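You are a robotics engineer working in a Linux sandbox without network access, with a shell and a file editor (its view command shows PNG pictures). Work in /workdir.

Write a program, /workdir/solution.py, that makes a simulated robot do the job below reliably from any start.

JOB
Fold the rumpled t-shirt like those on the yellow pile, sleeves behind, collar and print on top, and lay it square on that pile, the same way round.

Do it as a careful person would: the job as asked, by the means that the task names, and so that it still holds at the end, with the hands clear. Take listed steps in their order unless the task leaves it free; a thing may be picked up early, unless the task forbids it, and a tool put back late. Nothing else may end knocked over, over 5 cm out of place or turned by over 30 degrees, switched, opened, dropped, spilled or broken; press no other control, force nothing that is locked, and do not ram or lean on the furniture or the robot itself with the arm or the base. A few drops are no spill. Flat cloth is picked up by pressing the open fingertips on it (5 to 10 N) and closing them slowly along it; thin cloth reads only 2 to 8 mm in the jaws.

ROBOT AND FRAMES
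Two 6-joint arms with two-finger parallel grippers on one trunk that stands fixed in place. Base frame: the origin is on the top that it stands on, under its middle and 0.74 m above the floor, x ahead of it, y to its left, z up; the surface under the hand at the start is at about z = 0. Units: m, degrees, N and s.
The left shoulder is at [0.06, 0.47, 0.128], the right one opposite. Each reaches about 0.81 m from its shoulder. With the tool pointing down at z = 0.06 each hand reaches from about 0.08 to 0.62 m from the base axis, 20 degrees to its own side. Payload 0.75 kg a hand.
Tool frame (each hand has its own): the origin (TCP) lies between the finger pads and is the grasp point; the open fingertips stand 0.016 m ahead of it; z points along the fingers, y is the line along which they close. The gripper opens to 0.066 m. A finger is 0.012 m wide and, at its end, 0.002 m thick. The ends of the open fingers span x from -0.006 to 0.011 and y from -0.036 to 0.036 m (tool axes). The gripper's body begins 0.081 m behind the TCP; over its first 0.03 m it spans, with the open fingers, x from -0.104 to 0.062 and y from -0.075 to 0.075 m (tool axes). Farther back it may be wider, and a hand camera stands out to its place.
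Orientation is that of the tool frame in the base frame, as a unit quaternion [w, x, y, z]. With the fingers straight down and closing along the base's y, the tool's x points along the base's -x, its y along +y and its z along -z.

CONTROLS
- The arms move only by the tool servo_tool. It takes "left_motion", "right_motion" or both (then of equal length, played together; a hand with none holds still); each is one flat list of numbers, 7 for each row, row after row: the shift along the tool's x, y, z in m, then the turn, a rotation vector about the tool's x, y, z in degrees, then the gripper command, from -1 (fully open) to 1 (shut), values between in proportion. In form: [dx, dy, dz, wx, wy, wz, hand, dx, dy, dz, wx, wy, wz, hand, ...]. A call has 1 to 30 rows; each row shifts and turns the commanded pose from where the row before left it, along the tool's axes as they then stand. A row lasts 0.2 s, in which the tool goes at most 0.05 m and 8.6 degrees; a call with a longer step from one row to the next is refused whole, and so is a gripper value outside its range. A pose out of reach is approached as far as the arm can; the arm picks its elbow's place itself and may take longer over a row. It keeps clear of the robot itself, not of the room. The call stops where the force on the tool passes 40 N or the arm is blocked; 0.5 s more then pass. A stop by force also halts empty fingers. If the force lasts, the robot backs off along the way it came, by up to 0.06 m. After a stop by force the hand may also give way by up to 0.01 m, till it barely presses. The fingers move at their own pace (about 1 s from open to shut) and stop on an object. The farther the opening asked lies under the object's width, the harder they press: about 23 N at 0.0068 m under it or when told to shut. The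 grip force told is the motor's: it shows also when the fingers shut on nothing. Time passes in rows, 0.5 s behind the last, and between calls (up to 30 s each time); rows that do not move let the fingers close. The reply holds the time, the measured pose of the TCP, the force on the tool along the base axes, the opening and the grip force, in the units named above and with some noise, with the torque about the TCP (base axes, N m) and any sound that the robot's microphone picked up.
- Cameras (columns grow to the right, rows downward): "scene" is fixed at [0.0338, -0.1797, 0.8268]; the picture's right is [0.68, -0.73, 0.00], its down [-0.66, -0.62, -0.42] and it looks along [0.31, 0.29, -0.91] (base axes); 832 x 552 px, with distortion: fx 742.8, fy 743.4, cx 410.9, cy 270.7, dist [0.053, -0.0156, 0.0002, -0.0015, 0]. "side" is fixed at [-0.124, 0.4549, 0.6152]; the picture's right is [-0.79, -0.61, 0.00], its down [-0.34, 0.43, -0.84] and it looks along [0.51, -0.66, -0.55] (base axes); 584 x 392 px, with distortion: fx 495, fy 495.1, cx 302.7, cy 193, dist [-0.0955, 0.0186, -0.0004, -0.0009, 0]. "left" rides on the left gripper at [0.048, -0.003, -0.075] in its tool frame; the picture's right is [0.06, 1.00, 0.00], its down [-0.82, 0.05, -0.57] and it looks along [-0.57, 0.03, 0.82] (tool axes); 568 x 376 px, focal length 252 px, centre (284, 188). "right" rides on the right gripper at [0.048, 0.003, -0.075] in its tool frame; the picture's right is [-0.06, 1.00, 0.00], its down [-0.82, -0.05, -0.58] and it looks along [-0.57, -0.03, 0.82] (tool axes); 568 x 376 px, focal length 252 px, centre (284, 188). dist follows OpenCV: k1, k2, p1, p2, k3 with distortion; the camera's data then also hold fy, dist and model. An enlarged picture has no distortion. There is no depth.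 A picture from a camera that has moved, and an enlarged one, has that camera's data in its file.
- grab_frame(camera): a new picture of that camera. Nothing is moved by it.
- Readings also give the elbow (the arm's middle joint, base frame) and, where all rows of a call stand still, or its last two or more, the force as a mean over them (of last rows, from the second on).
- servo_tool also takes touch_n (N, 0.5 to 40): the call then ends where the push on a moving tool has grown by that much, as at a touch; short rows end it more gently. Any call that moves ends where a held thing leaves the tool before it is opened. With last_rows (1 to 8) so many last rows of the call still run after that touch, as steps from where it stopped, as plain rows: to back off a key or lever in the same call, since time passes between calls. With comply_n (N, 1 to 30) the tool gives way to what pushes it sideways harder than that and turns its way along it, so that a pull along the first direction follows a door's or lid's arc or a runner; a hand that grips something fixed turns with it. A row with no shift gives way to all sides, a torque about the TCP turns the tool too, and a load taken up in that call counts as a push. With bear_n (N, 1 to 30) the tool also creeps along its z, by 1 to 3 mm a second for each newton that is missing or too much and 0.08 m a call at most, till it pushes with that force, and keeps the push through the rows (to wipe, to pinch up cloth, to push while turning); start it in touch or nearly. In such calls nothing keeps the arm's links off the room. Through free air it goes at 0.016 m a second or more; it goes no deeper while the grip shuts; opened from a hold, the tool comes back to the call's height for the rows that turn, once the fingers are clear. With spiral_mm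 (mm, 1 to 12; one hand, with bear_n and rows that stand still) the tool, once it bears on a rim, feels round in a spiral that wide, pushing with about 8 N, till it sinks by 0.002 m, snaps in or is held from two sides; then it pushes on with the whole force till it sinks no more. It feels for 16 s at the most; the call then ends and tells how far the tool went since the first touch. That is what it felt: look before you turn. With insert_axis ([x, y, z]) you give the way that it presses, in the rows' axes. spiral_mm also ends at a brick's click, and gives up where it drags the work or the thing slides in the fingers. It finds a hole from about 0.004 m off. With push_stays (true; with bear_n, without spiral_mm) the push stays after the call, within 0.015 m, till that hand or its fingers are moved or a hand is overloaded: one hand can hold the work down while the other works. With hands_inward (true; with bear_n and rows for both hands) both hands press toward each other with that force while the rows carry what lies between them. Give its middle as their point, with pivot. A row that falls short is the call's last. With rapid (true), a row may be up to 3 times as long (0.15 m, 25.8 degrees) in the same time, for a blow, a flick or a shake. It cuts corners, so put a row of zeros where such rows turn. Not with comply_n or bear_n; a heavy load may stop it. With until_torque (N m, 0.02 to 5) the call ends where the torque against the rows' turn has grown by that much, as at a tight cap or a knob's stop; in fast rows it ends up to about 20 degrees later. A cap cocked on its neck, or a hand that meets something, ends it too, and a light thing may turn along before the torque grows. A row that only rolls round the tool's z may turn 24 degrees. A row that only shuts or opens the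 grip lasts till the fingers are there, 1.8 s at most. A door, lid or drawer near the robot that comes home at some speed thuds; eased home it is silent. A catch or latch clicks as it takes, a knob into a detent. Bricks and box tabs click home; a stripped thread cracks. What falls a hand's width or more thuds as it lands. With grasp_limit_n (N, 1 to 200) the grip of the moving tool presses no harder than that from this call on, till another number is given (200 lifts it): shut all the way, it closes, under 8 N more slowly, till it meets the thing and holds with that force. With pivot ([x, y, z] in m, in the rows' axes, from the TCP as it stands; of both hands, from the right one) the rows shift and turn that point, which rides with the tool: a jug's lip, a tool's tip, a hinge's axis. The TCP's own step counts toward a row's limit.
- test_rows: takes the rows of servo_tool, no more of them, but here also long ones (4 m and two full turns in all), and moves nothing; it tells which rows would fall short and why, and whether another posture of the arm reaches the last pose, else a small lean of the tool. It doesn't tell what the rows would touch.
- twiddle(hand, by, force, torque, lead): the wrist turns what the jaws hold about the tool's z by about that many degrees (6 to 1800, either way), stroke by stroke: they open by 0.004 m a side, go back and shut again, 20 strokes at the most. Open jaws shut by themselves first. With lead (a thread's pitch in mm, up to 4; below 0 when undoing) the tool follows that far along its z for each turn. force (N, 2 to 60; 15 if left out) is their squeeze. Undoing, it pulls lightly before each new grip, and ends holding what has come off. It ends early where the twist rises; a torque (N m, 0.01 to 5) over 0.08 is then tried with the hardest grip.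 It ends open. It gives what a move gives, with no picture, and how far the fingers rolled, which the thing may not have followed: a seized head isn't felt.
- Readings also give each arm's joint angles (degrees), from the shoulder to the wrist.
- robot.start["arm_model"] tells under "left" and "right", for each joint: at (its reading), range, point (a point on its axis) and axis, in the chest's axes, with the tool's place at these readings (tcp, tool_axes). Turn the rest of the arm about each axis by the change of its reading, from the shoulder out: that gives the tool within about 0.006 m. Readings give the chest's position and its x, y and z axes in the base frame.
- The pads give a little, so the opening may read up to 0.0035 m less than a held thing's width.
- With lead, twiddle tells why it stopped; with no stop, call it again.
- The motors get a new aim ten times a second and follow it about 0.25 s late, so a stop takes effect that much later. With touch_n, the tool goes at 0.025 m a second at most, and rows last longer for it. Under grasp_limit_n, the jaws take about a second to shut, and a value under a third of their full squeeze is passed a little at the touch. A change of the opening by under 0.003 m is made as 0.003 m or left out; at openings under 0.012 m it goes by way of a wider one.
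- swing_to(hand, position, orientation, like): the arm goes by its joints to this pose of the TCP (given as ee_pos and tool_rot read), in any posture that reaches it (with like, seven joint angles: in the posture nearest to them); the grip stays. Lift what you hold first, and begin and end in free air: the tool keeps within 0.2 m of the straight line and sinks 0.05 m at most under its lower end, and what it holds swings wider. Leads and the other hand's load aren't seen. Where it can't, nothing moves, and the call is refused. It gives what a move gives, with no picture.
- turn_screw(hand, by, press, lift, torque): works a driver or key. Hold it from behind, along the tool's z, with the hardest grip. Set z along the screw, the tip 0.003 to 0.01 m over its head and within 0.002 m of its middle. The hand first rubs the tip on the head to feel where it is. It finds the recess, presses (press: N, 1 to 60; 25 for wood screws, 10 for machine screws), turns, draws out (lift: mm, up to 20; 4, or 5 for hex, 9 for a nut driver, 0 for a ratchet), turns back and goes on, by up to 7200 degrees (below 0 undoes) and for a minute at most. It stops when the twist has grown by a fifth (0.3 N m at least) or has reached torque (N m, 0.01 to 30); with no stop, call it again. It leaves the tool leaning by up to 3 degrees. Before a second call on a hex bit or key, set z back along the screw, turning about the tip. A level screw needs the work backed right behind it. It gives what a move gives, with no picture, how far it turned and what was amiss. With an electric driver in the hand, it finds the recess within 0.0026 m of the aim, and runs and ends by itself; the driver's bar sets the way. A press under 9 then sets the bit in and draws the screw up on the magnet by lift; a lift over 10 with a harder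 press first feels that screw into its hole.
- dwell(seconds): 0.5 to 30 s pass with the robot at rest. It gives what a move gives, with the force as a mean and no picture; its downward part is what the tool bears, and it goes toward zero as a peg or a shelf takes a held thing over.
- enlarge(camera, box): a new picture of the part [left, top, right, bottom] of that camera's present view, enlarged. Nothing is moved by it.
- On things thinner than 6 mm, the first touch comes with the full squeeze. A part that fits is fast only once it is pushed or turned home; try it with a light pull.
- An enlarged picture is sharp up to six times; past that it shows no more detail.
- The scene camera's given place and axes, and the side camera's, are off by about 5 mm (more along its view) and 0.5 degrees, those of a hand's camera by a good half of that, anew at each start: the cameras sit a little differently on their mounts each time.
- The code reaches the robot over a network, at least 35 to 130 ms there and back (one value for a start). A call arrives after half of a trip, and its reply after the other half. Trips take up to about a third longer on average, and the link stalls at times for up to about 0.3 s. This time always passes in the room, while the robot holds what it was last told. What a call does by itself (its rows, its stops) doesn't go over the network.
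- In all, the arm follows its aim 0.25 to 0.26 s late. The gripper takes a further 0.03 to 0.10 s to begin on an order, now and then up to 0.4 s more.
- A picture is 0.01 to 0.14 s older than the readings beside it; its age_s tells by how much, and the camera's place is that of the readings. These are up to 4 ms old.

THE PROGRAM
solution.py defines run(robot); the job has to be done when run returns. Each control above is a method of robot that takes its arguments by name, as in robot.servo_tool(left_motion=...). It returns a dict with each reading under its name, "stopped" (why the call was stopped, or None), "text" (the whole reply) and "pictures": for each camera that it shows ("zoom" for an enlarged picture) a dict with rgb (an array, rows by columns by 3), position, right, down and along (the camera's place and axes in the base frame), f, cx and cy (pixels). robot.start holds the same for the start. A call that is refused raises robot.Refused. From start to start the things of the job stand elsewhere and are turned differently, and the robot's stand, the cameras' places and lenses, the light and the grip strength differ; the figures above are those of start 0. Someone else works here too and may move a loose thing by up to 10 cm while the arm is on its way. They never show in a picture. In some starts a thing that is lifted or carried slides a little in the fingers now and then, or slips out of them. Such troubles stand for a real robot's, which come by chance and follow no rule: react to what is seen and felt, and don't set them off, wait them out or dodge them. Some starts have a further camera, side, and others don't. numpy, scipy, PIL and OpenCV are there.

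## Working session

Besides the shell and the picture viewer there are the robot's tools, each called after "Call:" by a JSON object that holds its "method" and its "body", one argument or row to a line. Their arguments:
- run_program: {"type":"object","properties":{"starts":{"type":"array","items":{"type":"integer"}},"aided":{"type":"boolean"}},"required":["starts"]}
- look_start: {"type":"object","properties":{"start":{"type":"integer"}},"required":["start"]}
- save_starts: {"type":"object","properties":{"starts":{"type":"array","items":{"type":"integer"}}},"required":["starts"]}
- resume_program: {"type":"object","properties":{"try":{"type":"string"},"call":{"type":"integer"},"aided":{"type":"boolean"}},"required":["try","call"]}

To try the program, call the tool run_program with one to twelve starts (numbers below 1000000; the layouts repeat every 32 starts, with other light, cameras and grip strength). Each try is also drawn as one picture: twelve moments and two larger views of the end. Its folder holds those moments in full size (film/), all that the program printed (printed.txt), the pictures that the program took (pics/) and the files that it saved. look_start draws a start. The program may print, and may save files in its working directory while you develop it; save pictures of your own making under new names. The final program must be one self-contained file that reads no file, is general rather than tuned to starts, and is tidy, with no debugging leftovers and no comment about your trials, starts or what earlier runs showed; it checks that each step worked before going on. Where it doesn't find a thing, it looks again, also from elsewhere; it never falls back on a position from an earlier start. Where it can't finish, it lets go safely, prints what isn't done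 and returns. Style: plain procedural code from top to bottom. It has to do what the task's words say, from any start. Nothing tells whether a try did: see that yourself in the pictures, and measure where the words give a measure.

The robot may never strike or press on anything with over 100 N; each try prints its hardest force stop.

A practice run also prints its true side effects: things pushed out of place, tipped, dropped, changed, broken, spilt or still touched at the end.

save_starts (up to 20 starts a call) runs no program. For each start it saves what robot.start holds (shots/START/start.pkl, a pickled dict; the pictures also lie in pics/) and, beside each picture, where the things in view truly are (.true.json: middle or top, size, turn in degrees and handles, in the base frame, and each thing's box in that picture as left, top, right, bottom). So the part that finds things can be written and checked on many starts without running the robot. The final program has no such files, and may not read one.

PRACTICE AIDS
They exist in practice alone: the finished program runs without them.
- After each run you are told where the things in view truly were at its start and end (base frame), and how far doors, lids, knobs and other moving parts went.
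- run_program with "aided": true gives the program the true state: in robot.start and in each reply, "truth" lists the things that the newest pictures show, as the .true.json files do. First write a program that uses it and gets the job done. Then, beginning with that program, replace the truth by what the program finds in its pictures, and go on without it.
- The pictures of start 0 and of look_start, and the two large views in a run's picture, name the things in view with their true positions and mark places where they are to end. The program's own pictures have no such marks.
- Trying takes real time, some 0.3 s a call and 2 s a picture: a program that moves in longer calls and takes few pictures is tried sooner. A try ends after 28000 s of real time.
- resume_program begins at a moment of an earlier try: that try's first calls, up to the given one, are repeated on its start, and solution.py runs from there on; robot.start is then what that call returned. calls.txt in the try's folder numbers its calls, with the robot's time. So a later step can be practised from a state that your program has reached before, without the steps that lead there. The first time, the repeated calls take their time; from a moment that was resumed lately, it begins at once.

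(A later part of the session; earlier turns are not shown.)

```bash
cd /workdir && ls src_v15 && tail -330 solution.py
```

```text
a_base.py
b_pile.py
c_spread.py
d_fold.py
dev_hooks.py
e_lay.py
exp1.txt
exp10.txt
exp11.txt
exp12.txt
exp13.txt
exp14.txt
exp15.txt
exp16.txt
exp17.txt
exp2.txt
exp3.txt
exp4.txt
exp5.txt
exp6.txt
exp7.txt
exp8.txt
exp9.txt
z_run.py
                     if max(position(bot, hand)[2] for hand in HANDS) > 0.12 else None)
            view = look(bot)
            face_up = shows_print(view)
            lies_open = area(view["mask"]) > 0.65 * FLAT_AREA and np.ptp(view["cloth"][:, 1]) > 0.8 * CUFF_SPAN
    raise Setback("it could not be spread out flat")


# ---------------------------------------------------------------- folding

def follow(body, old, new):
    """The body's frame moved along with the part of the outline that two maps share."""
    distance = ndimage.distance_transform_edt(~(new["mask"] ^ ndimage.binary_erosion(new["mask"])))
    nearness = np.pad(np.exp(-0.5 * (distance / 2) ** 2), 60).astype(np.float32)
    outline, best = outline_of(old) - body["hem"], (-1, None, None)
    for turn in sorted(np.arange(-20, 20.1, 1.0), key=abs):
        turned = Rotation.from_euler("z", turn, degrees=True).apply(outline) + body["hem"]
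        cells = np.round((turned - new["points"][0, 0])[:, :2] / CELL).astype(int)
        corner = cells.min(0)
        stamp = np.zeros(np.ptp(cells, axis=0) + 1, np.float32)
        stamp[tuple((cells - corner).T)] = 1 / len(cells)
        _, score, _, (column, row) = cv2.minMaxLoc(cv2.matchTemplate(nearness, stamp, cv2.TM_CCORR))
        if score > best[0] + 0.01:
            best = (score, turn, CELL * np.append(np.array([row, column]) - 60 - corner, 0))
    if best[0] < 0.25:
        raise Setback("the shirt has lost its shape")
    return {"hem": body["hem"] + best[2], "heading": body["heading"] + best[1]}


def side_grips(bot, hand, view, body):
    """Grips on what still sticks out on a hand's side: the hem's corner for that hand, the cuff for the other one."""
    sign, other = SIDE[hand], OTHER[hand]
    outward = body["heading"] + 90 * sign
    up, side = shirt_coordinates(body, view["cloth"])
    grips = {}
    if farthest(sign * side[up < 0.12]) > 0.12:
        level = up[np.argmax(sign * side - 1.5 * up)] + 0.012
        corner = on_shirt(body, level, sign * (farthest(sign * side[np.abs(up - level) < 0.004]) - 0.007))
        grips[hand] = (corner, level_tool(hand, corner, body["heading"] - 25 * sign))
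    if farthest(sign * side[up > 0.2]) > 0.13:
        near = np.linalg.norm((view["cloth"] + bot["offset"][other] - SHOULDER[other])[:, :2], axis=1) < 0.715
        cuff = tip(view["cloth"][near & (up > 0.19)], outward, 0.012) - 0.01 * unit(outward)
        grips[other] = (cuff, level_tool(other, cuff, outward + 180 + 10 * sign, 20))
    return grips


def fold_side(bot, hand, grips, body, place):
    """Draws the shirt by the grips to a place and folds the side next to a hand in over the back."""
    sign = SIDE[hand]
    lifts, draws, ends = {}, {}, {}
    for taker, (point, rotation) in grips.items():
        z, slack, fold = (0.045, 0.008, 0.086) if taker == hand else (0.11, 0.02, 0.105)
        up, side = shirt_coordinates(body, point)
        lifts[taker] = goal(at_height(on_shirt(body, up, side - sign * slack) + bot["offset"][taker], min(z, 0.06)))
        draws[taker] = goal(at_height(on_shirt(place, up, side - sign * slack) + bot["offset"][taker], z))
        if taker == hand:
            rotation = tool(place["heading"] - 25 * sign, 25, place["heading"] + 90 * sign)
        else:  # however the sleeve lay, it comes to its full length when it is lifted
            side += sign * np.clip(CUFF_SPAN / 2 - 0.01 - sign * side, -0.015, 0.04)
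        ends[taker] = (on_shirt(place, up, 2 * sign * fold - side), rotation)
    fallback = {taker: point for taker, (point, _) in grips.items()}
    try:
        carry(bot, lifts, draws, stride=0.025)
        fallback = {taker: point for taker, (point, _) in ends.items()}
        arch(bot, ends, 0.03)
        release(bot, ends, 0.022)
    except Setback as setback:
        print(f"Folding the side again: {setback}.")
        put_down(bot, fallback)


def fold_sides(bot, view, body):
    """Folds the right side in, with the shirt drawn to where the right hand reaches the left cuff; then the left."""
    for hand, y in (("right", -0.012), ("left", bot["pile"]["middle"][1] + 0.305)):
        for _ in range(5):
            grips = side_grips(bot, hand, view, body)
            if not grips:
                break
            place = {"hem": np.array([0.535, y, 0.0]) - bot["offset"]["right"], "heading": 0.0}
            if len(grips) < 2 or (hand == "left" and on_shirt(body, 0.25, 0)[1] > place["hem"][1] - 0.015):
                place = body
            if pinch(bot, view, grips, 0.032):
                fold_side(bot, hand, grips, body, place)
            old, view = view, look(bot)
            body = follow(body, old, view)
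        else:
            if side_grips(bot, hand, view, body):
                raise Setback(f"its {hand} side could not be folded in")
    return view, body


def strip_frame(view, body):
    """The frame of the shirt with its sides folded in, measured from the tips of its collar."""
    up, side = shirt_coordinates(body, view["cloth"])
    end = farthest(up[np.abs(side) < 0.08])
    stations = end - np.arange(0.04, 0.29, 0.01)
    slope, middle = np.subtract(edge_line(up, side, stations), edge_line(up, -side, stations)) / 2
    return {"hem": on_shirt(body, end, middle + slope * end), "heading": body["heading"] - np.degrees(np.arctan(slope))}


def find_collar(ahead, left):
    """How far ahead the collar's two tips lie, and how far to the left the notch between them."""
    stations = np.arange(-0.11, 0.111, CELL)
    edge = np.array([ahead[np.abs(left - station) < CELL].max(initial=ahead.max() - 0.06) for station in stations])
    peaks, half = ndimage.maximum_filter1d(edge, 7), int(COLLAR_WIDTH / 2 / CELL)
    tips = (peaks[:-2 * half] + peaks[2 * half:]) / 2
    best = np.argmax(tips - 0.6 * ndimage.uniform_filter1d(edge, 15)[half:-half])
    return tips[best], stations[half + best]


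def lay_hem_on_shoulders(bot, body):
    """Draws the shirt straight by its hem and folds it over; on the way down it looks at the fold and sets it right.

    Returns how far left of the middle the collar lies, which the hem then hides.
    """
    draw = np.clip(0.575 - (body["hem"] + bot["offset"]["right"])[0], 0.01, 0.06)
    carry(bot, {hand: goal(at_height(bot["aim"][hand][0] + draw * unit(body["heading"]), 0.035)) for hand in HANDS},
          stride=0.02)
    view = scan(bot, 0.012)
    strip = strip_frame(view, body)
    collar_left = np.clip(find_collar(*shirt_coordinates(strip, view["cloth"]))[1], -0.025, 0.025)
    span = (bot["aim"]["left"][0] - bot["offset"]["left"] - bot["aim"]["right"][0] + bot["offset"]["right"])[1] + 0.004

    def ends(short, slant):
        """Where the grips are with the hem so short of the collar's tips, allowing for a slant of the fold."""
        aims = {}
        for hand, lean in (("left", 24), ("right", 30)):  # the left forearm stands steeper here
            across = SIDE[hand] * span / 2
            end = on_shirt(strip, 2 * slant * across - short, across + HEM_LEAD)
            rotation = level_tool(hand, end, strip["heading"] - 88 * SIDE[hand], lean)
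            aims[hand] = (end, tilt(rotation, 28, strip["heading"]))
        return aims

    arch(bot, ends(0.08, 0), 0.085)
    up, side = shirt_coordinates(strip, scan(bot, 0.03)["cloth"])
    slant, fold = edge_line(side, -up, np.arange(-0.06, 0.061, 0.01))
    short = 0.03 + np.clip(2 * (FOLDED_LENGTH + 0.006 - fold), -0.035, 0.03)  # the fold moves half as far as the hem
    carry(bot, {hand: goal(at_height(end + bot["offset"][hand], 0.035), rotation)
                for hand, (end, rotation) in ends(short, np.clip(slant, -0.2, 0.2)).items()}, stride=0.02)
    release(bot, HANDS, 0.022)
    return collar_left


def fold_in_half(bot, view, body):
    """Folds the hem up to the shoulders; returns how far left of the middle the collar lies."""
    for attempt in range(5):
        points = hem_points(view, body, 0.018, 0.007 + 0.002 * attempt)
        grips = {hand: (point, level_tool(hand, point, body["heading"] - 88 * SIDE[hand], 35))
                 for hand, point in points.items()}
        if pinch(bot, view, grips, 0.034, thickness=0.002):
            try:
                return lay_hem_on_shoulders(bot, body)
            except Setback as setback:
                print(f"Folding it in half again: {setback}.")
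                put_down(bot, {hand: point + 0.03 * unit(body["heading"]) for hand, point in points.items()})
        old, view = view, look(bot)
        body = follow(body, old, view)
    raise Setback("its hem could not be folded up")


# ---------------------------------------------------------------- laying it on the pile

def hang(bot, heading, steps):
    """Raises the held fold by steps, each so far toward a bearing and to a height."""
    carry(bot, *[{hand: goal(at_height(bot["aim"][hand][0], z) + ahead * unit(heading)) for hand in HANDS}
                 for ahead, z in steps], stride=0.025)


def take_by_the_fold(bot):
    """Lifts the folded shirt by a deep bite at both ends of its fold, which keeps the sides folded in."""
    for _ in range(4):
        view = look(bot, 0.012)
        box = rectangle(view["cloth"])
        if max(abs(box["length"] - FOLDED_LENGTH), abs(box["width"] - FOLDED_WIDTH)) > 0.07:
            raise Setback("it has come unfolded")
        way = -1 if shows_print(view) else 1  # face up, the fold is the near edge
        out = way * (view["cloth"] - box["middle"]) @ unit(box["heading"])
        side = (view["cloth"] - box["middle"]) @ unit(box["heading"] + 90)
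        slope, end = edge_line(side, out, np.arange(-0.06, 0.061, 0.01))
        heading = box["heading"] - way * np.degrees(np.arctan(slope))
        inward = heading + 90 + 90 * way
        grips = {}
        for hand in HANDS:
            across = SIDE[hand] * (farthest(SIDE[hand] * side[np.abs(out - end + 0.025) < 0.012]) - 0.022)
            point = on_pile(box, way * (end + slope * across - 0.022), across)
            grips[hand] = (point, tilt(level_tool(hand, point, heading - 90 * SIDE[hand], 32), 28, inward))
        if pinch(bot, view, grips, 0.062, clearance=0.055, thickness=0.0055):
            hang(bot, inward, ((0.005, 0.07), (0.05, 0.14), (0.09, 0.19), (0.07, 0.29)))
            return {"span": np.linalg.norm(grips["left"][0] - grips["right"][0]) + 0.006,
                    "length": box["length"], "twist": 0.0}
    raise Setback("the folded shirt could not be pinched")


def draped(place, load, hanging, skew):
    """Where the two grips are while so much of the folded shirt still hangs over its place.

    With a skew it rises along a slanted line, which brings both grips toward the left arm.
    The load's twist makes up for one side hanging shorter than the other.
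    """
    drop, ahead = load["length"] - 0.013, unit(place["heading"] + skew)
    foot = on_pile(place, min(hanging, drop) - drop + 0.018 + FOLDED_LENGTH / 2, 0, place["top"] + 0.005)
    line = unit(place["heading"] + 90 + skew)
    rise, slope = (np.radians(np.interp(hanging, (LAST_HANG, 0.1, drop), degrees))
                   for degrees in ((55, 72, 90), (10, 60, 90)))
    upward, along = (np.sin(angle) * UP - np.cos(angle) * ahead for angle in (rise, slope))
    sine, cosine = np.sin(np.radians(skew)), np.cos(np.radians(skew))
    middle = foot + hanging * (sine * line + cosine * upward)
    half = load["span"] / 2 * (cosine * line - sine * upward - load["twist"] * along)
    return {"left": middle + half, "right": middle - half}


def track(bot, grips, heading, stride):
    """Carries the cloth to the grips, aiming ahead by as much as the hands now trail."""
    station = {}
    for hand, point in grips.items():
        aim = point - np.clip(position(bot, hand) - bot["aim"][hand][0], -0.025, 0.025)
        reach = aim - SHOULDER[hand]
        aim = SHOULDER[hand] + reach * min(FULL_REACH / np.linalg.norm(reach), 1)
        station[hand] = goal(aim, laying_tool(hand, aim, heading))
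    carry(bot, station, stride=stride)


def drape(bot, place, load, offsets):
    """Lets the hanging shirt down on a place, from its far edge toward the robot, and draws it taut."""
    drop = load["length"] - 0.013
    last = draped(place, load, LAST_HANG, 0)["left"] + offsets["left"]
    short = max(np.linalg.norm(last - SHOULDER["left"]) - FULL_REACH, 0) * 1.05 * unit(90)
    for hanging in (drop + 0.04, drop + 0.02, *np.linspace(drop, LAST_HANG, 6)):
        for skew in np.arange(0, 30, 0.5):
            grips = {hand: point + short + offsets[hand] for hand, point in draped(place, load, hanging, skew).items()}
            if np.linalg.norm(grips["left"] - SHOULDER["left"]) < FULL_REACH:
                break
        track(bot, grips, place["heading"] + skew, 0.02)
    track(bot, {hand: point - 0.01 * unit(place["heading"]) - 0.003 * UP for hand, point in grips.items()},
          place["heading"], 0.01)


def rehearse(bot, load, collar_left):
    """Drapes the shirt on the table and lifts it again; returns how far ahead and left of its aim the far end fell."""
    place = {"middle": np.array([0.3, 0.0, 0.0]), "heading": 0.0, "top": 0.0}
    drape(bot, place, load, bot["offset"])
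    ahead, left = find_collar(*(scan(bot, 0.012)["cloth"] - place["middle"]).T[:2])
    hang(bot, 0, ((0.02, 0.08), (0.06, 0.15), (0.09, 0.2), (0.07, 0.29)))
    return np.clip([ahead - load["length"] / 2, left - 0.8 * collar_left], -0.04, 0.04)


def let_go(bot, hands, heading):
    """Opens the fingers and slides them off the fold."""
    move(bot, {hand: goal(opening=0.025) for hand in hands},
         {hand: goal(bot["aim"][hand][0] - 0.02 * unit(heading)) for hand in hands}, stride=0.012)
    release(bot, hands)


def leave_on_pile(bot, place):
    """Lets go of the fold; where the left arm fell short, the right hand first draws it the rest of the way."""
    left = unit(place["heading"] + 90)
    astray = ((position(bot, "left") - place["apart"] + position(bot, "right")) / 2 - place["middle"]) @ left
    if astray < 0.004:
        let_go(bot, HANDS, place["heading"])
        return
    pull = np.clip(1.3 * astray - (position(bot, "right") - bot["aim"]["right"][0]) @ left, 0, 0.022)
    let_go(bot, ["left"], place["heading"])
    with suppress(Setback):
        move(bot, {"right": goal(bot["aim"]["right"][0] - pull * left)}, stride=0.008)
    let_go(bot, ["right"], place["heading"])


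def lay_on_pile(bot, collar_left):
    """Lifts the folded shirt by its fold and drapes it onto the pile from the far edge, print up."""
    pile = bot["pile"]
    corner = (on_pile(pile, -FOLDED_LENGTH / 2, -FOLDED_WIDTH / 2) - SHOULDER["right"]) * [1, 1, 0]
    clear = np.clip(0.135 - np.linalg.norm(corner), 0, 0.012) * unit(bearing(corner))  # of the right arm's foot
    for _ in range(3):
        load = take_by_the_fold(bot)
        try:
            ahead, left = rehearse(bot, load, collar_left)
            load["twist"] = 0.95 * (left - 0.004) / (load["length"] - 0.04)
            place = {**pile, "middle": on_pile(pile, -0.95 * ahead - 0.005, 0) + clear}
            drape(bot, place, load, {"left": pile["apart"], "right": np.zeros(3)})
            break
        except Setback as setback:
            print(f"Taking the folded shirt again: {setback}.")
            if any(holds(bot, hand) and position(bot, hand)[1] < -0.15 for hand in HANDS):
                with suppress(Setback):
                    move(bot, lifted(bot, 0.27))
            put_down(bot, {hand: np.array([0.25, 0.065 * SIDE[hand], 0.0]) for hand in HANDS})
    else:
        raise Setback("it could not be carried to the pile")
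    leave_on_pile(bot, place)


def check_pile(bot):
    """Looks down on the pile as before and checks that it shows a print and has not grown wider."""
    before = bot["pile"]["from above"]
    park(bot)
    view = view_from_above(bot, before["seen from"], PILE_TOP + 0.01)
    if view is None:
        raise Setback("no print shows on top of the pile")
    offsets = view["cloth"] - before["middle"]
    beyond = max(np.abs(offsets @ unit(before["heading"])).max() - before["length"] / 2,
                 np.abs(offsets @ unit(before["heading"] + 90)).max() - before["width"] / 2)
    if beyond > 0.035:
        raise Setback(f"the shirt reaches about {100 * beyond:.0f} cm beyond the pile's edge")


# ---------------------------------------------------------------- the job

def run(robot):
    bot = {"robot": robot, "reading": robot.start, "cameras": list(robot.start["pictures"]),
           "offset": {hand: np.zeros(3) for hand in HANDS}, "looks": {hand: 0 for hand in HANDS}}
    bot["aim"] = {hand: (position(bot, hand), orientation(bot, hand), FULL_OPENING) for hand in HANDS}
    undone = "The shirt is not folded"
    try:
        bot["pile"] = find_pile(bot, PILE_LOOKOUTS)
        view, body = spread(bot)
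        view, body = fold_sides(bot, view, body)
        collar_left = fold_in_half(bot, view, body)
        undone = "The shirt is not on the pile"
        measure_pile(bot)
        lay_on_pile(bot, collar_left)
        undone = "The shirt does not lie square on the pile"
        check_pile(bot)
        print("The folded shirt lies on the yellow pile.")
    except (Setback, robot.Refused) as setback:
        print(f"{undone}: {setback}.")
        bot["reading"] = robot.dwell(seconds=0.5)
        bot["aim"] = {hand: (position(bot, hand), orientation(bot, hand), bot["aim"][hand][2]) for hand in HANDS}
        put_down(bot)
    with suppress(Setback):
        move(bot, lifted(bot, 0.26))
        park(bot)
```

Call:
{"method": "run_program", "body": {
  "starts": [363,364,365,366,367,368]
}}

```text
start 363: the program ran to its end; ended at 295 s after 180 calls; force stops 0; side effects: none; picture: runs/094_start363/film.png
truly, at the start (base frame, m): yellow t-shirt middle [0.293, 0.101, 0.023], its own corners (two of the hem, then the upper outer ends) [[0.382, 0.086, 0.002], [0.339, 0.167, 0.015], [0.274, 0.203, 0.011], [0.288, -0.007, 0.001]], the middle of its top edge [0.205, 0.172, 0.015], 24% lying open; folded white t-shirt middle [0.323, 0.507, 0.071], turned -91.0 degrees; folded white t-shirt middle [0.323, 0.504, 0.05], turned -90.0 degrees; folded white t-shirt middle [0.322, 0.499, 0.03], turned -89.0 degrees; folded white t-shirt middle [0.327, 0.506, 0.01], turned -91.0 degrees; folded yellow t-shirt middle [0.303, -0.315, 0.051], turned -90.0 degrees; folded yellow t-shirt middle [0.303, -0.321, 0.03], turned -89.0 degrees; folded yellow t-shirt middle [0.308, -0.315, 0.01], turned -91.0 degrees
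truly, at the end (base frame, m): yellow t-shirt middle [0.293, -0.322, 0.077], its own corners (two of the hem, then the upper outer ends) [[0.37, -0.289, 0.07], [0.366, -0.37, 0.066], [0.348, -0.327, 0.066], [0.323, -0.317, 0.075]], the middle of its top edge [0.396, -0.308, 0.063], 26% lying open; folded white t-shirt middle [0.323, 0.507, 0.071], turned -91.0 degrees; folded white t-shirt middle [0.323, 0.504, 0.05], turned -90.0 degrees; folded yellow t-shirt middle [0.303, -0.315, 0.051], turned -90.0 degrees; folded white t-shirt middle [0.322, 0.499, 0.03], turned -89.0 degrees; folded yellow t-shirt middle [0.303, -0.321, 0.03], turned -89.0 degrees; folded white t-shirt middle [0.327, 0.506, 0.01], turned -91.0 degrees; folded yellow t-shirt middle [0.308, -0.315, 0.01], turned -91.0 degrees; caddy cross wall middle [0.455, -0.713, 0.037], turned 0.0 degrees; marker plate middle [0.335, -0.74, 0.008], turned -90.0 degrees; caddy cross wall middle [0.455, -0.751, 0.037], turned 0.0 degrees; pink memo block middle [0.245, -0.78, 0.039], turned -90.0 degrees; cross wall holder middle [0.455, -0.77, 0.008], turned -90.0 degrees
The folded shirt lies on the yellow pile.

start 364: the program ran to its end; ended at 208 s after 132 calls; force stops 2, the hardest at 40 N; side effects: none; picture: runs/094_start364/film.png
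truly, at the start (base frame, m): yellow t-shirt middle [0.236, 0.052, 0.023], its own corners (two of the hem, then the upper outer ends) [[0.325, 0.034, 0.002], [0.285, 0.116, 0.015], [0.22, 0.155, 0.011], [0.227, -0.055, 0.001]], the middle of its top edge [0.151, 0.126, 0.015], 24% lying open; folded yellow t-shirt middle [0.303, -0.365, 0.051], turned -90.0 degrees; folded white t-shirt middle [0.323, 0.457, 0.071], turned -91.0 degrees; folded yellow t-shirt middle [0.303, -0.371, 0.03], turned -89.0 degrees; folded white t-shirt middle [0.323, 0.454, 0.05], turned -90.0 degrees; folded yellow t-shirt middle [0.308, -0.365, 0.01], turned -91.0 degrees; folded white t-shirt middle [0.322, 0.449, 0.03], turned -89.0 degrees; folded white t-shirt middle [0.327, 0.456, 0.01], turned -91.0 degrees
truly, at the end (base frame, m): yellow t-shirt middle [0.295, -0.008, 0.013], its own corners (two of the hem, then the upper outer ends) [[0.213, 0.009, 0.013], [0.217, -0.049, 0.005], [0.282, -0.028, 0.009], [0.267, -0.06, 0.01]], the middle of its top edge [0.202, -0.05, 0.002], 27% lying open; folded white t-shirt middle [0.323, 0.457, 0.071], turned -91.0 degrees; folded white t-shirt middle [0.323, 0.454, 0.05], turned -90.0 degrees; folded yellow t-shirt middle [0.303, -0.365, 0.051], turned -90.0 degrees; folded white t-shirt middle [0.322, 0.449, 0.03], turned -89.0 degrees; folded yellow t-shirt middle [0.303, -0.371, 0.03], turned -89.0 degrees; folded white t-shirt middle [0.327, 0.456, 0.01], turned -91.0 degrees; folded yellow t-shirt middle [0.308, -0.365, 0.01], turned -91.0 degrees; caddy cross wall middle [0.455, -0.763, 0.037], turned 0.0 degrees; marker plate middle [0.335, -0.79, 0.008], turned -90.0 degrees
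The shirt is not on the pile: a move ended early (stopped in row 3 (left hand): the force on the tool passed its limit at 40 N (the readings are from after the stop); the commanded pose is now the measured one).

start 365: the program ran to its end; ended at 276 s after 167 calls; force stops 0; side effects: none; picture: runs/094_start365/film.png
truly, at the start (base frame, m): yellow t-shirt middle [0.321, 0.117, 0.023], its own corners (two of the hem, then the upper outer ends) [[0.394, 0.172, 0.002], [0.306, 0.197, 0.015], [0.234, 0.175, 0.011], [0.394, 0.039, 0.001]], the middle of its top edge [0.209, 0.105, 0.015], 24% lying open; folded white t-shirt middle [0.323, 0.507, 0.071], turned -91.0 degrees; folded white t-shirt middle [0.323, 0.504, 0.05], turned -90.0 degrees; folded white t-shirt middle [0.322, 0.499, 0.03], turned -89.0 degrees; folded white t-shirt middle [0.327, 0.506, 0.01], turned -91.0 degrees; folded yellow t-shirt middle [0.303, -0.315, 0.051], turned -90.0 degrees; folded yellow t-shirt middle [0.303, -0.321, 0.03], turned -89.0 degrees; folded yellow t-shirt middle [0.308, -0.315, 0.01], turned -91.0 degrees
truly, at the end (base frame, m): yellow t-shirt middle [0.29, -0.326, 0.077], its own corners (two of the hem, then the upper outer ends) [[0.353, -0.283, 0.069], [0.34, -0.377, 0.065], [0.352, -0.322, 0.073], [0.306, -0.303, 0.083]], the middle of its top edge [0.407, -0.315, 0.06], 29% lying open; folded white t-shirt middle [0.323, 0.507, 0.071], turned -91.0 degrees; folded white t-shirt middle [0.323, 0.504, 0.05], turned -90.0 degrees; folded yellow t-shirt middle [0.303, -0.315, 0.051], turned -90.0 degrees; folded white t-shirt middle [0.322, 0.499, 0.03], turned -89.0 degrees; folded yellow t-shirt middle [0.303, -0.321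, 0.03], turned -89.0 degrees; folded white t-shirt middle [0.327, 0.506, 0.01], turned -91.0 degrees; folded yellow t-shirt middle [0.308, -0.315, 0.01], turned -91.0 degrees; caddy cross wall middle [0.455, -0.713, 0.037], turned 0.0 degrees; marker plate middle [0.335, -0.74, 0.008], turned -90.0 degrees; caddy cross wall middle [0.455, -0.751, 0.037], turned 0.0 degrees
The folded shirt lies on the yellow pile.

start 366: the program ran to its end; ended at 510 s after 318 calls; force stops 0; side effects: none; picture: runs/094_start366/film.png
truly, at the start (base frame, m): yellow t-shirt middle [0.321, 0.13, 0.023], its own corners (two of the hem, then the upper outer ends) [[0.412, 0.133, 0.002], [0.353, 0.204, 0.015], [0.282, 0.227, 0.011], [0.336, 0.024, 0.001]], the middle of its top edge [0.221, 0.183, 0.015], 24% lying open; folded white t-shirt middle [0.323, 0.507, 0.071], turned -91.0 degrees; folded white t-shirt middle [0.324, 0.504, 0.05], turned -90.0 degrees; folded white t-shirt middle [0.322, 0.499, 0.03], turned -89.0 degrees; folded yellow t-shirt middle [0.303, -0.315, 0.051], turned -90.0 degrees; folded white t-shirt middle [0.328, 0.505, 0.01], turned -91.0 degrees; folded yellow t-shirt middle [0.303, -0.321, 0.03], turned -89.0 degrees; folded yellow t-shirt middle [0.308, -0.316, 0.01], turned -91.0 degrees
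truly, at the end (base frame, m): yellow t-shirt middle [0.297, -0.319, 0.076], its own corners (two of the hem, then the upper outer ends) [[0.363, -0.29, 0.069], [0.375, -0.359, 0.074], [0.332, -0.332, 0.073], [0.326, -0.312, 0.072]], the middle of its top edge [0.398, -0.357, 0.063], 26% lying open; folded white t-shirt middle [0.323, 0.507, 0.071], turned -91.0 degrees; folded white t-shirt middle [0.324, 0.504, 0.05], turned -90.0 degrees; folded yellow t-shirt middle [0.303, -0.315, 0.051], turned -90.0 degrees; folded white t-shirt middle [0.322, 0.499, 0.03], turned -89.0 degrees; folded yellow t-shirt middle [0.303, -0.321, 0.03], turned -89.0 degrees; folded white t-shirt middle [0.328, 0.505, 0.01], turned -91.0 degrees; folded yellow t-shirt middle [0.308, -0.316, 0.01], turned -91.0 degrees; caddy cross wall middle [0.455, -0.713, 0.037], turned 0.0 degrees; marker plate middle [0.335, -0.74, 0.008], turned -90.0 degrees; caddy cross wall middle [0.455, -0.751, 0.037], turned 0.0 degrees; pink memo block middle [0.245, -0.78, 0.039], turned -90.0 degrees; cross wall holder middle [0.455, -0.77, 0.008], turned -90.0 degrees
Spreading the shirt again: the shirt does not lie flat.
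Spreading the shirt again: the shirt does not lie flat.
Spreading the shirt again: the shirt lies face up.
The folded shirt lies on the yellow pile.

start 367: the program ran to its end; ended at 276 s after 160 calls; force stops 0; side effects: none; picture: runs/094_start367/film.png
truly, at the start (base frame, m): yellow t-shirt middle [0.271, 0.097, 0.023], its own corners (two of the hem, then the upper outer ends) [[0.356, 0.129, 0.002], [0.279, 0.177, 0.015], [0.204, 0.177, 0.011], [0.32, 0.001, 0.001]], the middle of its top edge [0.16, 0.116, 0.015], 24% lying open; folded white t-shirt middle [0.323, 0.507, 0.071], turned -91.0 degrees; folded white t-shirt middle [0.324, 0.504, 0.05], turned -90.0 degrees; folded white t-shirt middle [0.322, 0.499, 0.03], turned -89.0 degrees; folded yellow t-shirt middle [0.303, -0.315, 0.051], turned -90.0 degrees; folded white t-shirt middle [0.328, 0.505, 0.01], turned -91.0 degrees; folded yellow t-shirt middle [0.303, -0.321, 0.03], turned -89.0 degrees; folded yellow t-shirt middle [0.308, -0.316, 0.01], turned -91.0 degrees
truly, at the end (base frame, m): yellow t-shirt middle [0.294, -0.323, 0.076], its own corners (two of the hem, then the upper outer ends) [[0.354, -0.293, 0.07], [0.354, -0.372, 0.072], [0.315, -0.293, 0.086], [0.309, -0.352, 0.067]], the middle of its top edge [0.4, -0.328, 0.062], 26% lying open; folded white t-shirt middle [0.323, 0.507, 0.071], turned -91.0 degrees; folded white t-shirt middle [0.324, 0.504, 0.05], turned -90.0 degrees; folded yellow t-shirt middle [0.303, -0.315, 0.051], turned -90.0 degrees; folded white t-shirt middle [0.322, 0.499, 0.03], turned -89.0 degrees; folded yellow t-shirt middle [0.303, -0.321, 0.03], turned -89.0 degrees; folded white t-shirt middle [0.328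, 0.505, 0.01], turned -91.0 degrees; folded yellow t-shirt middle [0.308, -0.316, 0.01], turned -91.0 degrees; caddy cross wall middle [0.455, -0.713, 0.037], turned 0.0 degrees; marker plate middle [0.335, -0.74, 0.008], turned -90.0 degrees; caddy cross wall middle [0.455, -0.751, 0.037], turned 0.0 degrees; cross wall holder middle [0.455, -0.77, 0.008], turned -90.0 degrees
The folded shirt lies on the yellow pile.

start 368: the program ran to its end; ended at 524 s after 316 calls; force stops 0; side effects: none; picture: runs/094_start368/film.png
truly, at the start (base frame, m): yellow t-shirt middle [0.287, 0.095, 0.023], its own corners (two of the hem, then the upper outer ends) [[0.376, 0.076, 0.002], [0.336, 0.159, 0.015], [0.273, 0.198, 0.011], [0.277, -0.012, 0.001]], the middle of its top edge [0.203, 0.17, 0.015], 24% lying open; folded white t-shirt middle [0.323, 0.507, 0.071], turned -91.0 degrees; folded white t-shirt middle [0.324, 0.504, 0.05], turned -90.0 degrees; folded white t-shirt middle [0.322, 0.499, 0.03], turned -89.0 degrees; folded yellow t-shirt middle [0.303, -0.315, 0.051], turned -90.0 degrees; folded white t-shirt middle [0.328, 0.505, 0.01], turned -91.0 degrees; folded yellow t-shirt middle [0.303, -0.321, 0.03], turned -89.0 degrees; folded yellow t-shirt middle [0.308, -0.316, 0.01], turned -91.0 degrees
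truly, at the end (base frame, m): yellow t-shirt middle [0.291, -0.319, 0.077], its own corners (two of the hem, then the upper outer ends) [[0.356, -0.299, 0.069], [0.379, -0.373, 0.07], [0.337, -0.337, 0.071], [0.31, -0.316, 0.072]], the middle of its top edge [0.398, -0.31, 0.063], 28% lying open; folded white t-shirt middle [0.323, 0.507, 0.071], turned -91.0 degrees; folded white t-shirt middle [0.324, 0.504, 0.05], turned -90.0 degrees; folded yellow t-shirt middle [0.303, -0.315, 0.051], turned -90.0 degrees; folded white t-shirt middle [0.322, 0.499, 0.03], turned -89.0 degrees; folded yellow t-shirt middle [0.303, -0.321, 0.03], turned -89.0 degrees; folded white t-shirt middle [0.328, 0.505, 0.01], turned -91.0 degrees; folded yellow t-shirt middle [0.308, -0.316, 0.01], turned -91.0 degrees; caddy cross wall middle [0.455, -0.713, 0.037], turned 0.0 degrees; marker plate middle [0.335, -0.74, 0.008], turned -90.0 degrees; caddy cross wall middle [0.455, -0.751, 0.037], turned 0.0 degrees; pink memo block middle [0.245, -0.78, 0.039], turned -90.0 degrees; cross wall holder middle [0.455, -0.77, 0.008], turned -90.0 degrees
Spreading the shirt again: the shirt does not lie flat.
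Spreading the shirt again: the shirt does not lie flat.
Spreading the shirt again: the shirt lies face up.
The folded shirt lies on the yellow pile.
```

```bash
cd /workdir && python3 meas.py 094; tail -12 runs/094_start364/calls.txt; cmp solution.py sol_v15.py && echo same
```

```text
363 pile [98. 94. 88. 86.] beyond far/near/left/right [10.  6. -4.  2.] size diff [16. -2.] max out 12 turn 2
runs/094_start364 no ref
365 pile [96. 90. 86. 82.] beyond far/near/left/right [14.  8. -6. 12.] size diff [22.  6.] max out 17 turn 2
366 pile [ 84. 102.  92.  80.] beyond far/near/left/right [10.  2. -2. 12.] size diff [12. 10.] max out 18 turn -7
367 pile [98. 94. 86. 88.] beyond far/near/left/right [ 6. -2.  0.  4.] size diff [4. 4.] max out 13 turn -1
368 pile [98. 94. 86. 88.] beyond far/near/left/right [8. 4. 6. 8.] size diff [12. 14.] max out 13 turn -4
121 188.5 s servo_tool
122 190.1 s servo_tool
123 190.2 s grab_frame
124 191.3 s servo_tool
125 193.7 s servo_tool
126 198.7 s servo_tool
127 198.8 s grab_frame
128 200.1 s servo_tool
129 201.2 s servo_tool
130 202.3 s dwell
131 203.9 s servo_tool
132 207.6 s servo_tool
same
```

View /workdir/v/a.png

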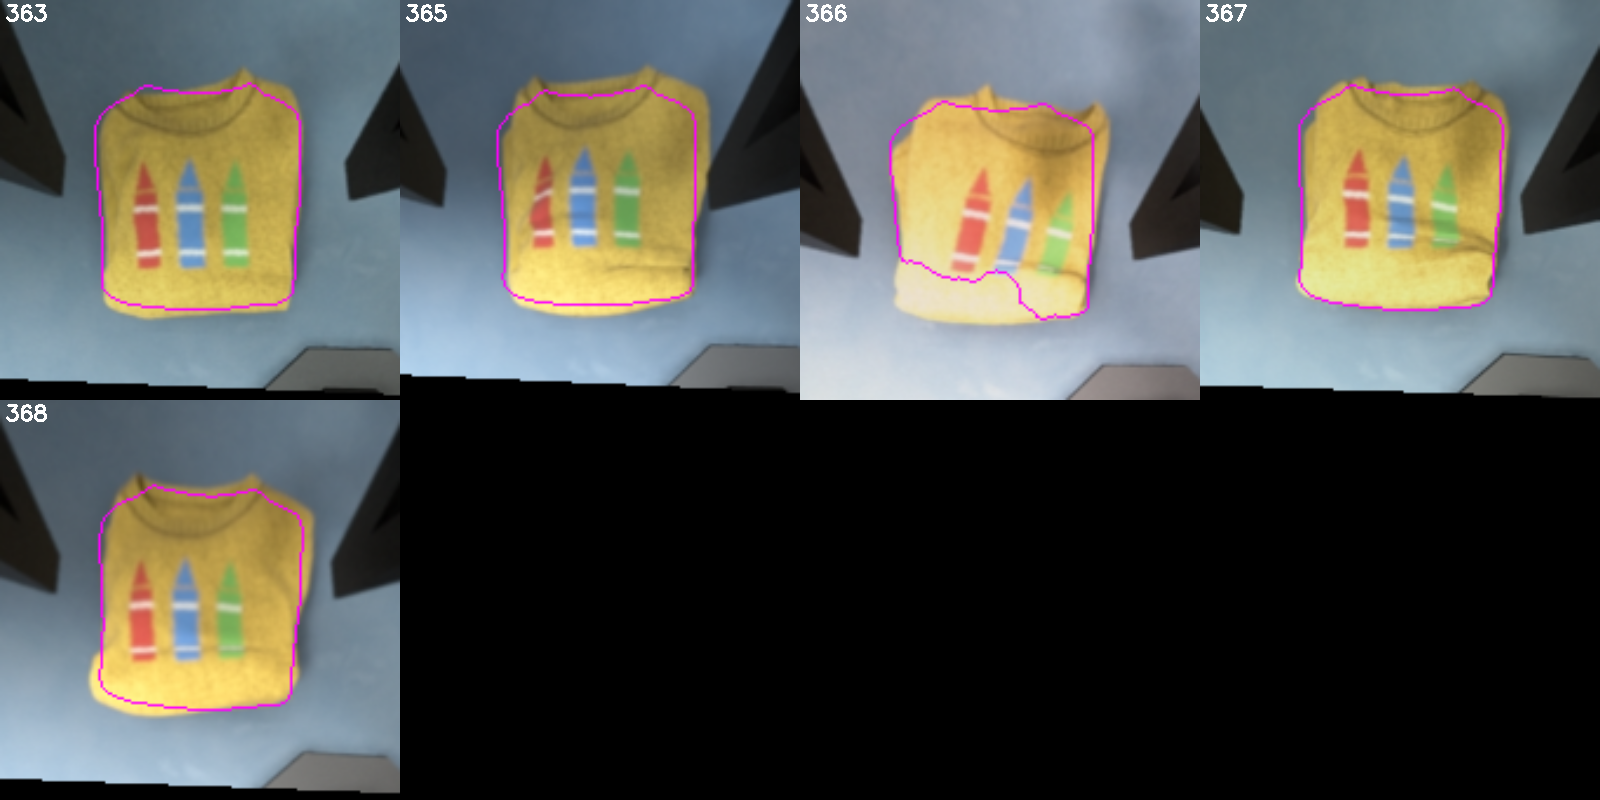

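View /workdir/runs/094_start364/film.png

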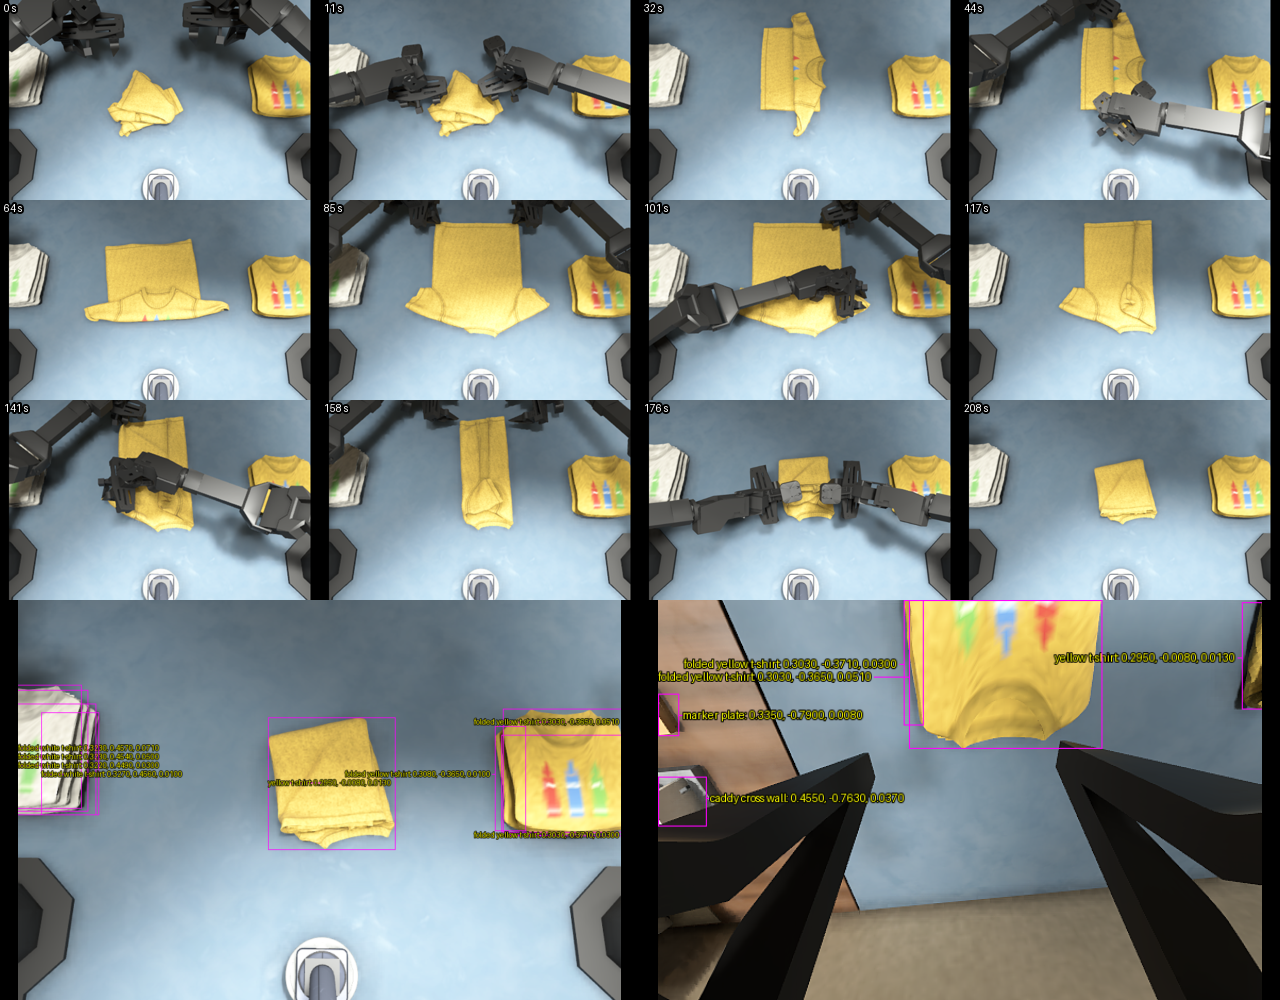

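```bash
cd /workdir && sed -n 162,236p solution.py && sed -n 654,697p solution.py && ls runs/094_start364/pics | tail -8 && sed -n 112,132p runs/094_start364/calls.txt
```

```text
    """An aim for one hand; what is left out stays as it is. An opening of 0 shuts it."""
    return point, rotation, opening


def send(bot, rows, **options):
    """Sends up to 30 rows, each a dict of aims by hand."""
    motions = {hand + "_motion": [] for hand in rows[0]}
    for row in rows:
        for hand, (point, rotation, opening) in row.items():
            old_point, old_rotation, _ = bot["aim"][hand]
            motions[hand + "_motion"] += [*old_rotation.inv().apply(point - old_point).tolist(),
                                          *(old_rotation.inv() * rotation).as_rotvec(degrees=True).tolist(),
                                          1 - 2 * opening / FULL_OPENING]
        bot["aim"].update(row)
    bot["reading"] = bot["robot"].servo_tool(**motions, **options)
    return bot["reading"]


def play(bot, rows):
    """Plays the rows; goes on past one that an arm misses only narrowly."""
    while rows:
        bridge = divide(bot["aim"], rows[0], 0.049)[:-1]
        batch = (bridge + rows)[:30]
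        reply = send(bot, batch)
        missed = re.findall(r"(left|right) hand out of reach.*?row (\d+)", reply["text"])
        done = min([int(number) for _, number in missed] + [len(batch)])
        bot["aim"].update(batch[done - 1])
        done = max(done - len(bridge), 1)
        row, rows = rows[done - 1], rows[done:]
        astray = any(np.linalg.norm(position(bot, hand) - row[hand][0]) > 0.055 for hand, _ in missed)
        for hand in row if reply["stopped"] or astray else dict(missed):
            bot["aim"][hand] = (position(bot, hand), orientation(bot, hand), row[hand][2])
        if reply["stopped"] or astray:
            raise Setback(f"a move ended early ({reply['stopped'] or 'out of reach'})")


def between(start, end, share):
    turn = (start[1].inv() * end[1]).as_rotvec()
    return start[0] + share * (end[0] - start[0]), start[1] * Rotation.from_rotvec(share * turn), end[2]


def divide(starts, ends, stride):
    """Equal steps, the same number for each hand, that keep to a row's limits."""
    count = 1
    for hand, end in ends.items():
        turn = np.degrees((starts[hand][1].inv() * end[1]).magnitude())
        way = np.linalg.norm(end[0] - starts[hand][0])
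        count = max(count, int(np.ceil(max(way / stride, turn / 8.4) - 1e-6)))
    return [{hand: between(starts[hand], end, step / count) for hand, end in ends.items()}
            for step in range(1, count + 1)]


def move(bot, *stations, stride=0.04):
    """Goes through the stations, each a dict of goals by hand, by stride metres a row."""
    hands = [hand for hand in HANDS if any(hand in station for station in stations)]
    asked = {hand: bot["aim"][hand] for hand in hands}
    reached = dict(asked)
    rows = []
    for station in stations:
        ends = {hand: tuple(old if new is None else new for old, new in zip(asked[hand], station.get(hand, goal())))
                for hand in hands}
        for step in divide(asked, ends, stride):
            step = {hand: (point, lean_to_reach(hand, point, rotation), opening)
                    for hand, (point, rotation, opening) in step.items()}
            rows += divide(reached, step, 0.049)
            reached = step
        asked = ends
    play(bot, rows)


def park(bot):
    """Takes both hands up and aside, out of the scene camera's view of the shirt."""
    move(bot, {hand: goal(np.array([0.33, 0.42 * SIDE[hand], 0.26]), tool(), FULL_OPENING) for hand in HANDS},
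         stride=0.048)

def laying_tool(hand, point, heading):
    """How a hand holds its end of the fold over the pile: the fingers point along the fold, toward the other hand."""
    if hand == "right":
        return tool(heading + 90, 25, heading + 90)
    return tool(heading - 85, 40, bearing(point - SHOULDER[hand]))


def pile_offset(bot, hand, pile, ahead):
    """How far from its assumed place a hand finds the pile, looking from over its own side edge.

    The arm stands as it will when it lays the shirt down, so it errs alike; only the hand is rolled over to see.
    """
    point = on_pile(pile, ahead, SIDE[hand] * (FOLDED_WIDTH / 2 - 0.02), pile["top"] + 0.05)
    reach = point - SHOULDER[hand]
    point -= max(np.linalg.norm(reach) - FULL_REACH + 0.005, 0) * reach / np.linalg.norm(reach) * [1, 1, 0]
    rotation = lean_to_reach(hand, point, laying_tool(hand, point, pile["heading"]))
    rotation = rotation * Rotation.from_euler("z", -155 * SIDE[hand], degrees=True)
    move(bot, {hand: goal(point + 0.06 * UP, rotation, FULL_OPENING)}, {hand: goal(point)})
    points = grid(point[0] - 0.15, point[0] + 0.15, point[1] - 0.15, point[1] + 0.15, pile["top"])
    eye = position(bot, hand) + orientation(bot, hand).apply(HAND_CAMERA)
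    model = {"points": points, "known": True, "mask": behind_pile(pile, eye, points, 0.0)}
    offset = find_offset(bot, hand, model, point, np.zeros(3), 0.045, 0.056)
    move(bot, {hand: goal(point + 0.06 * UP)})
    if offset is None:
        raise Setback("the pile's edges are not to be seen")
    return offset


def measure_pile(bot):
    """Finds the pile again, closely, as the right hand reads it; apart is how far the left one's readings differ."""
    for _ in range(3):
        park(bot)
        seen = find_pile(bot, [bot["pile"]["middle"], *PILE_LOOKOUTS])
        pile = {**seen, "heading": seen["heading"] if abs(seen["heading"]) > 10 else 0.0}
        with suppress(Setback):
            pile["middle"] = pile["middle"] + pile_offset(bot, "right", pile, -0.07)
            near_edge = on_pile(pile, -0.07, 0)
            pile["heading"] += np.degrees(np.arctan(pile_offset(bot, "right", pile, 0.05)[1] / 0.2))
            pile["middle"] = near_edge + 0.07 * unit(pile["heading"])
            park(bot)
            bot["pile"] = {**pile, "apart": pile_offset(bot, "left", pile, -0.07), "from above": seen}
            return
    bot["pile"] = {**seen, "apart": bot["offset"]["left"] - bot["offset"]["right"], "from above": seen}

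141_right.json
141_right.png
144_right.json
144_right.png
147_right.json
147_right.png
152_left.json
152_left.png
112 176.1 s grab_frame
113 177.6 s servo_tool
114 179.1 s servo_tool
115 180.2 s servo_tool
116 183.4 s servo_tool
117 184.6 s servo_tool
118 184.7 s grab_frame
119 187.3 s servo_tool
120 187.5 s grab_frame
121 188.5 s servo_tool
122 190.1 s servo_tool
123 190.2 s grab_frame
124 191.3 s servo_tool
125 193.7 s servo_tool
126 198.7 s servo_tool
127 198.8 s grab_frame
128 200.1 s servo_tool
129 201.2 s servo_tool
130 202.3 s dwell
131 203.9 s servo_tool
132 207.6 s servo_tool
```

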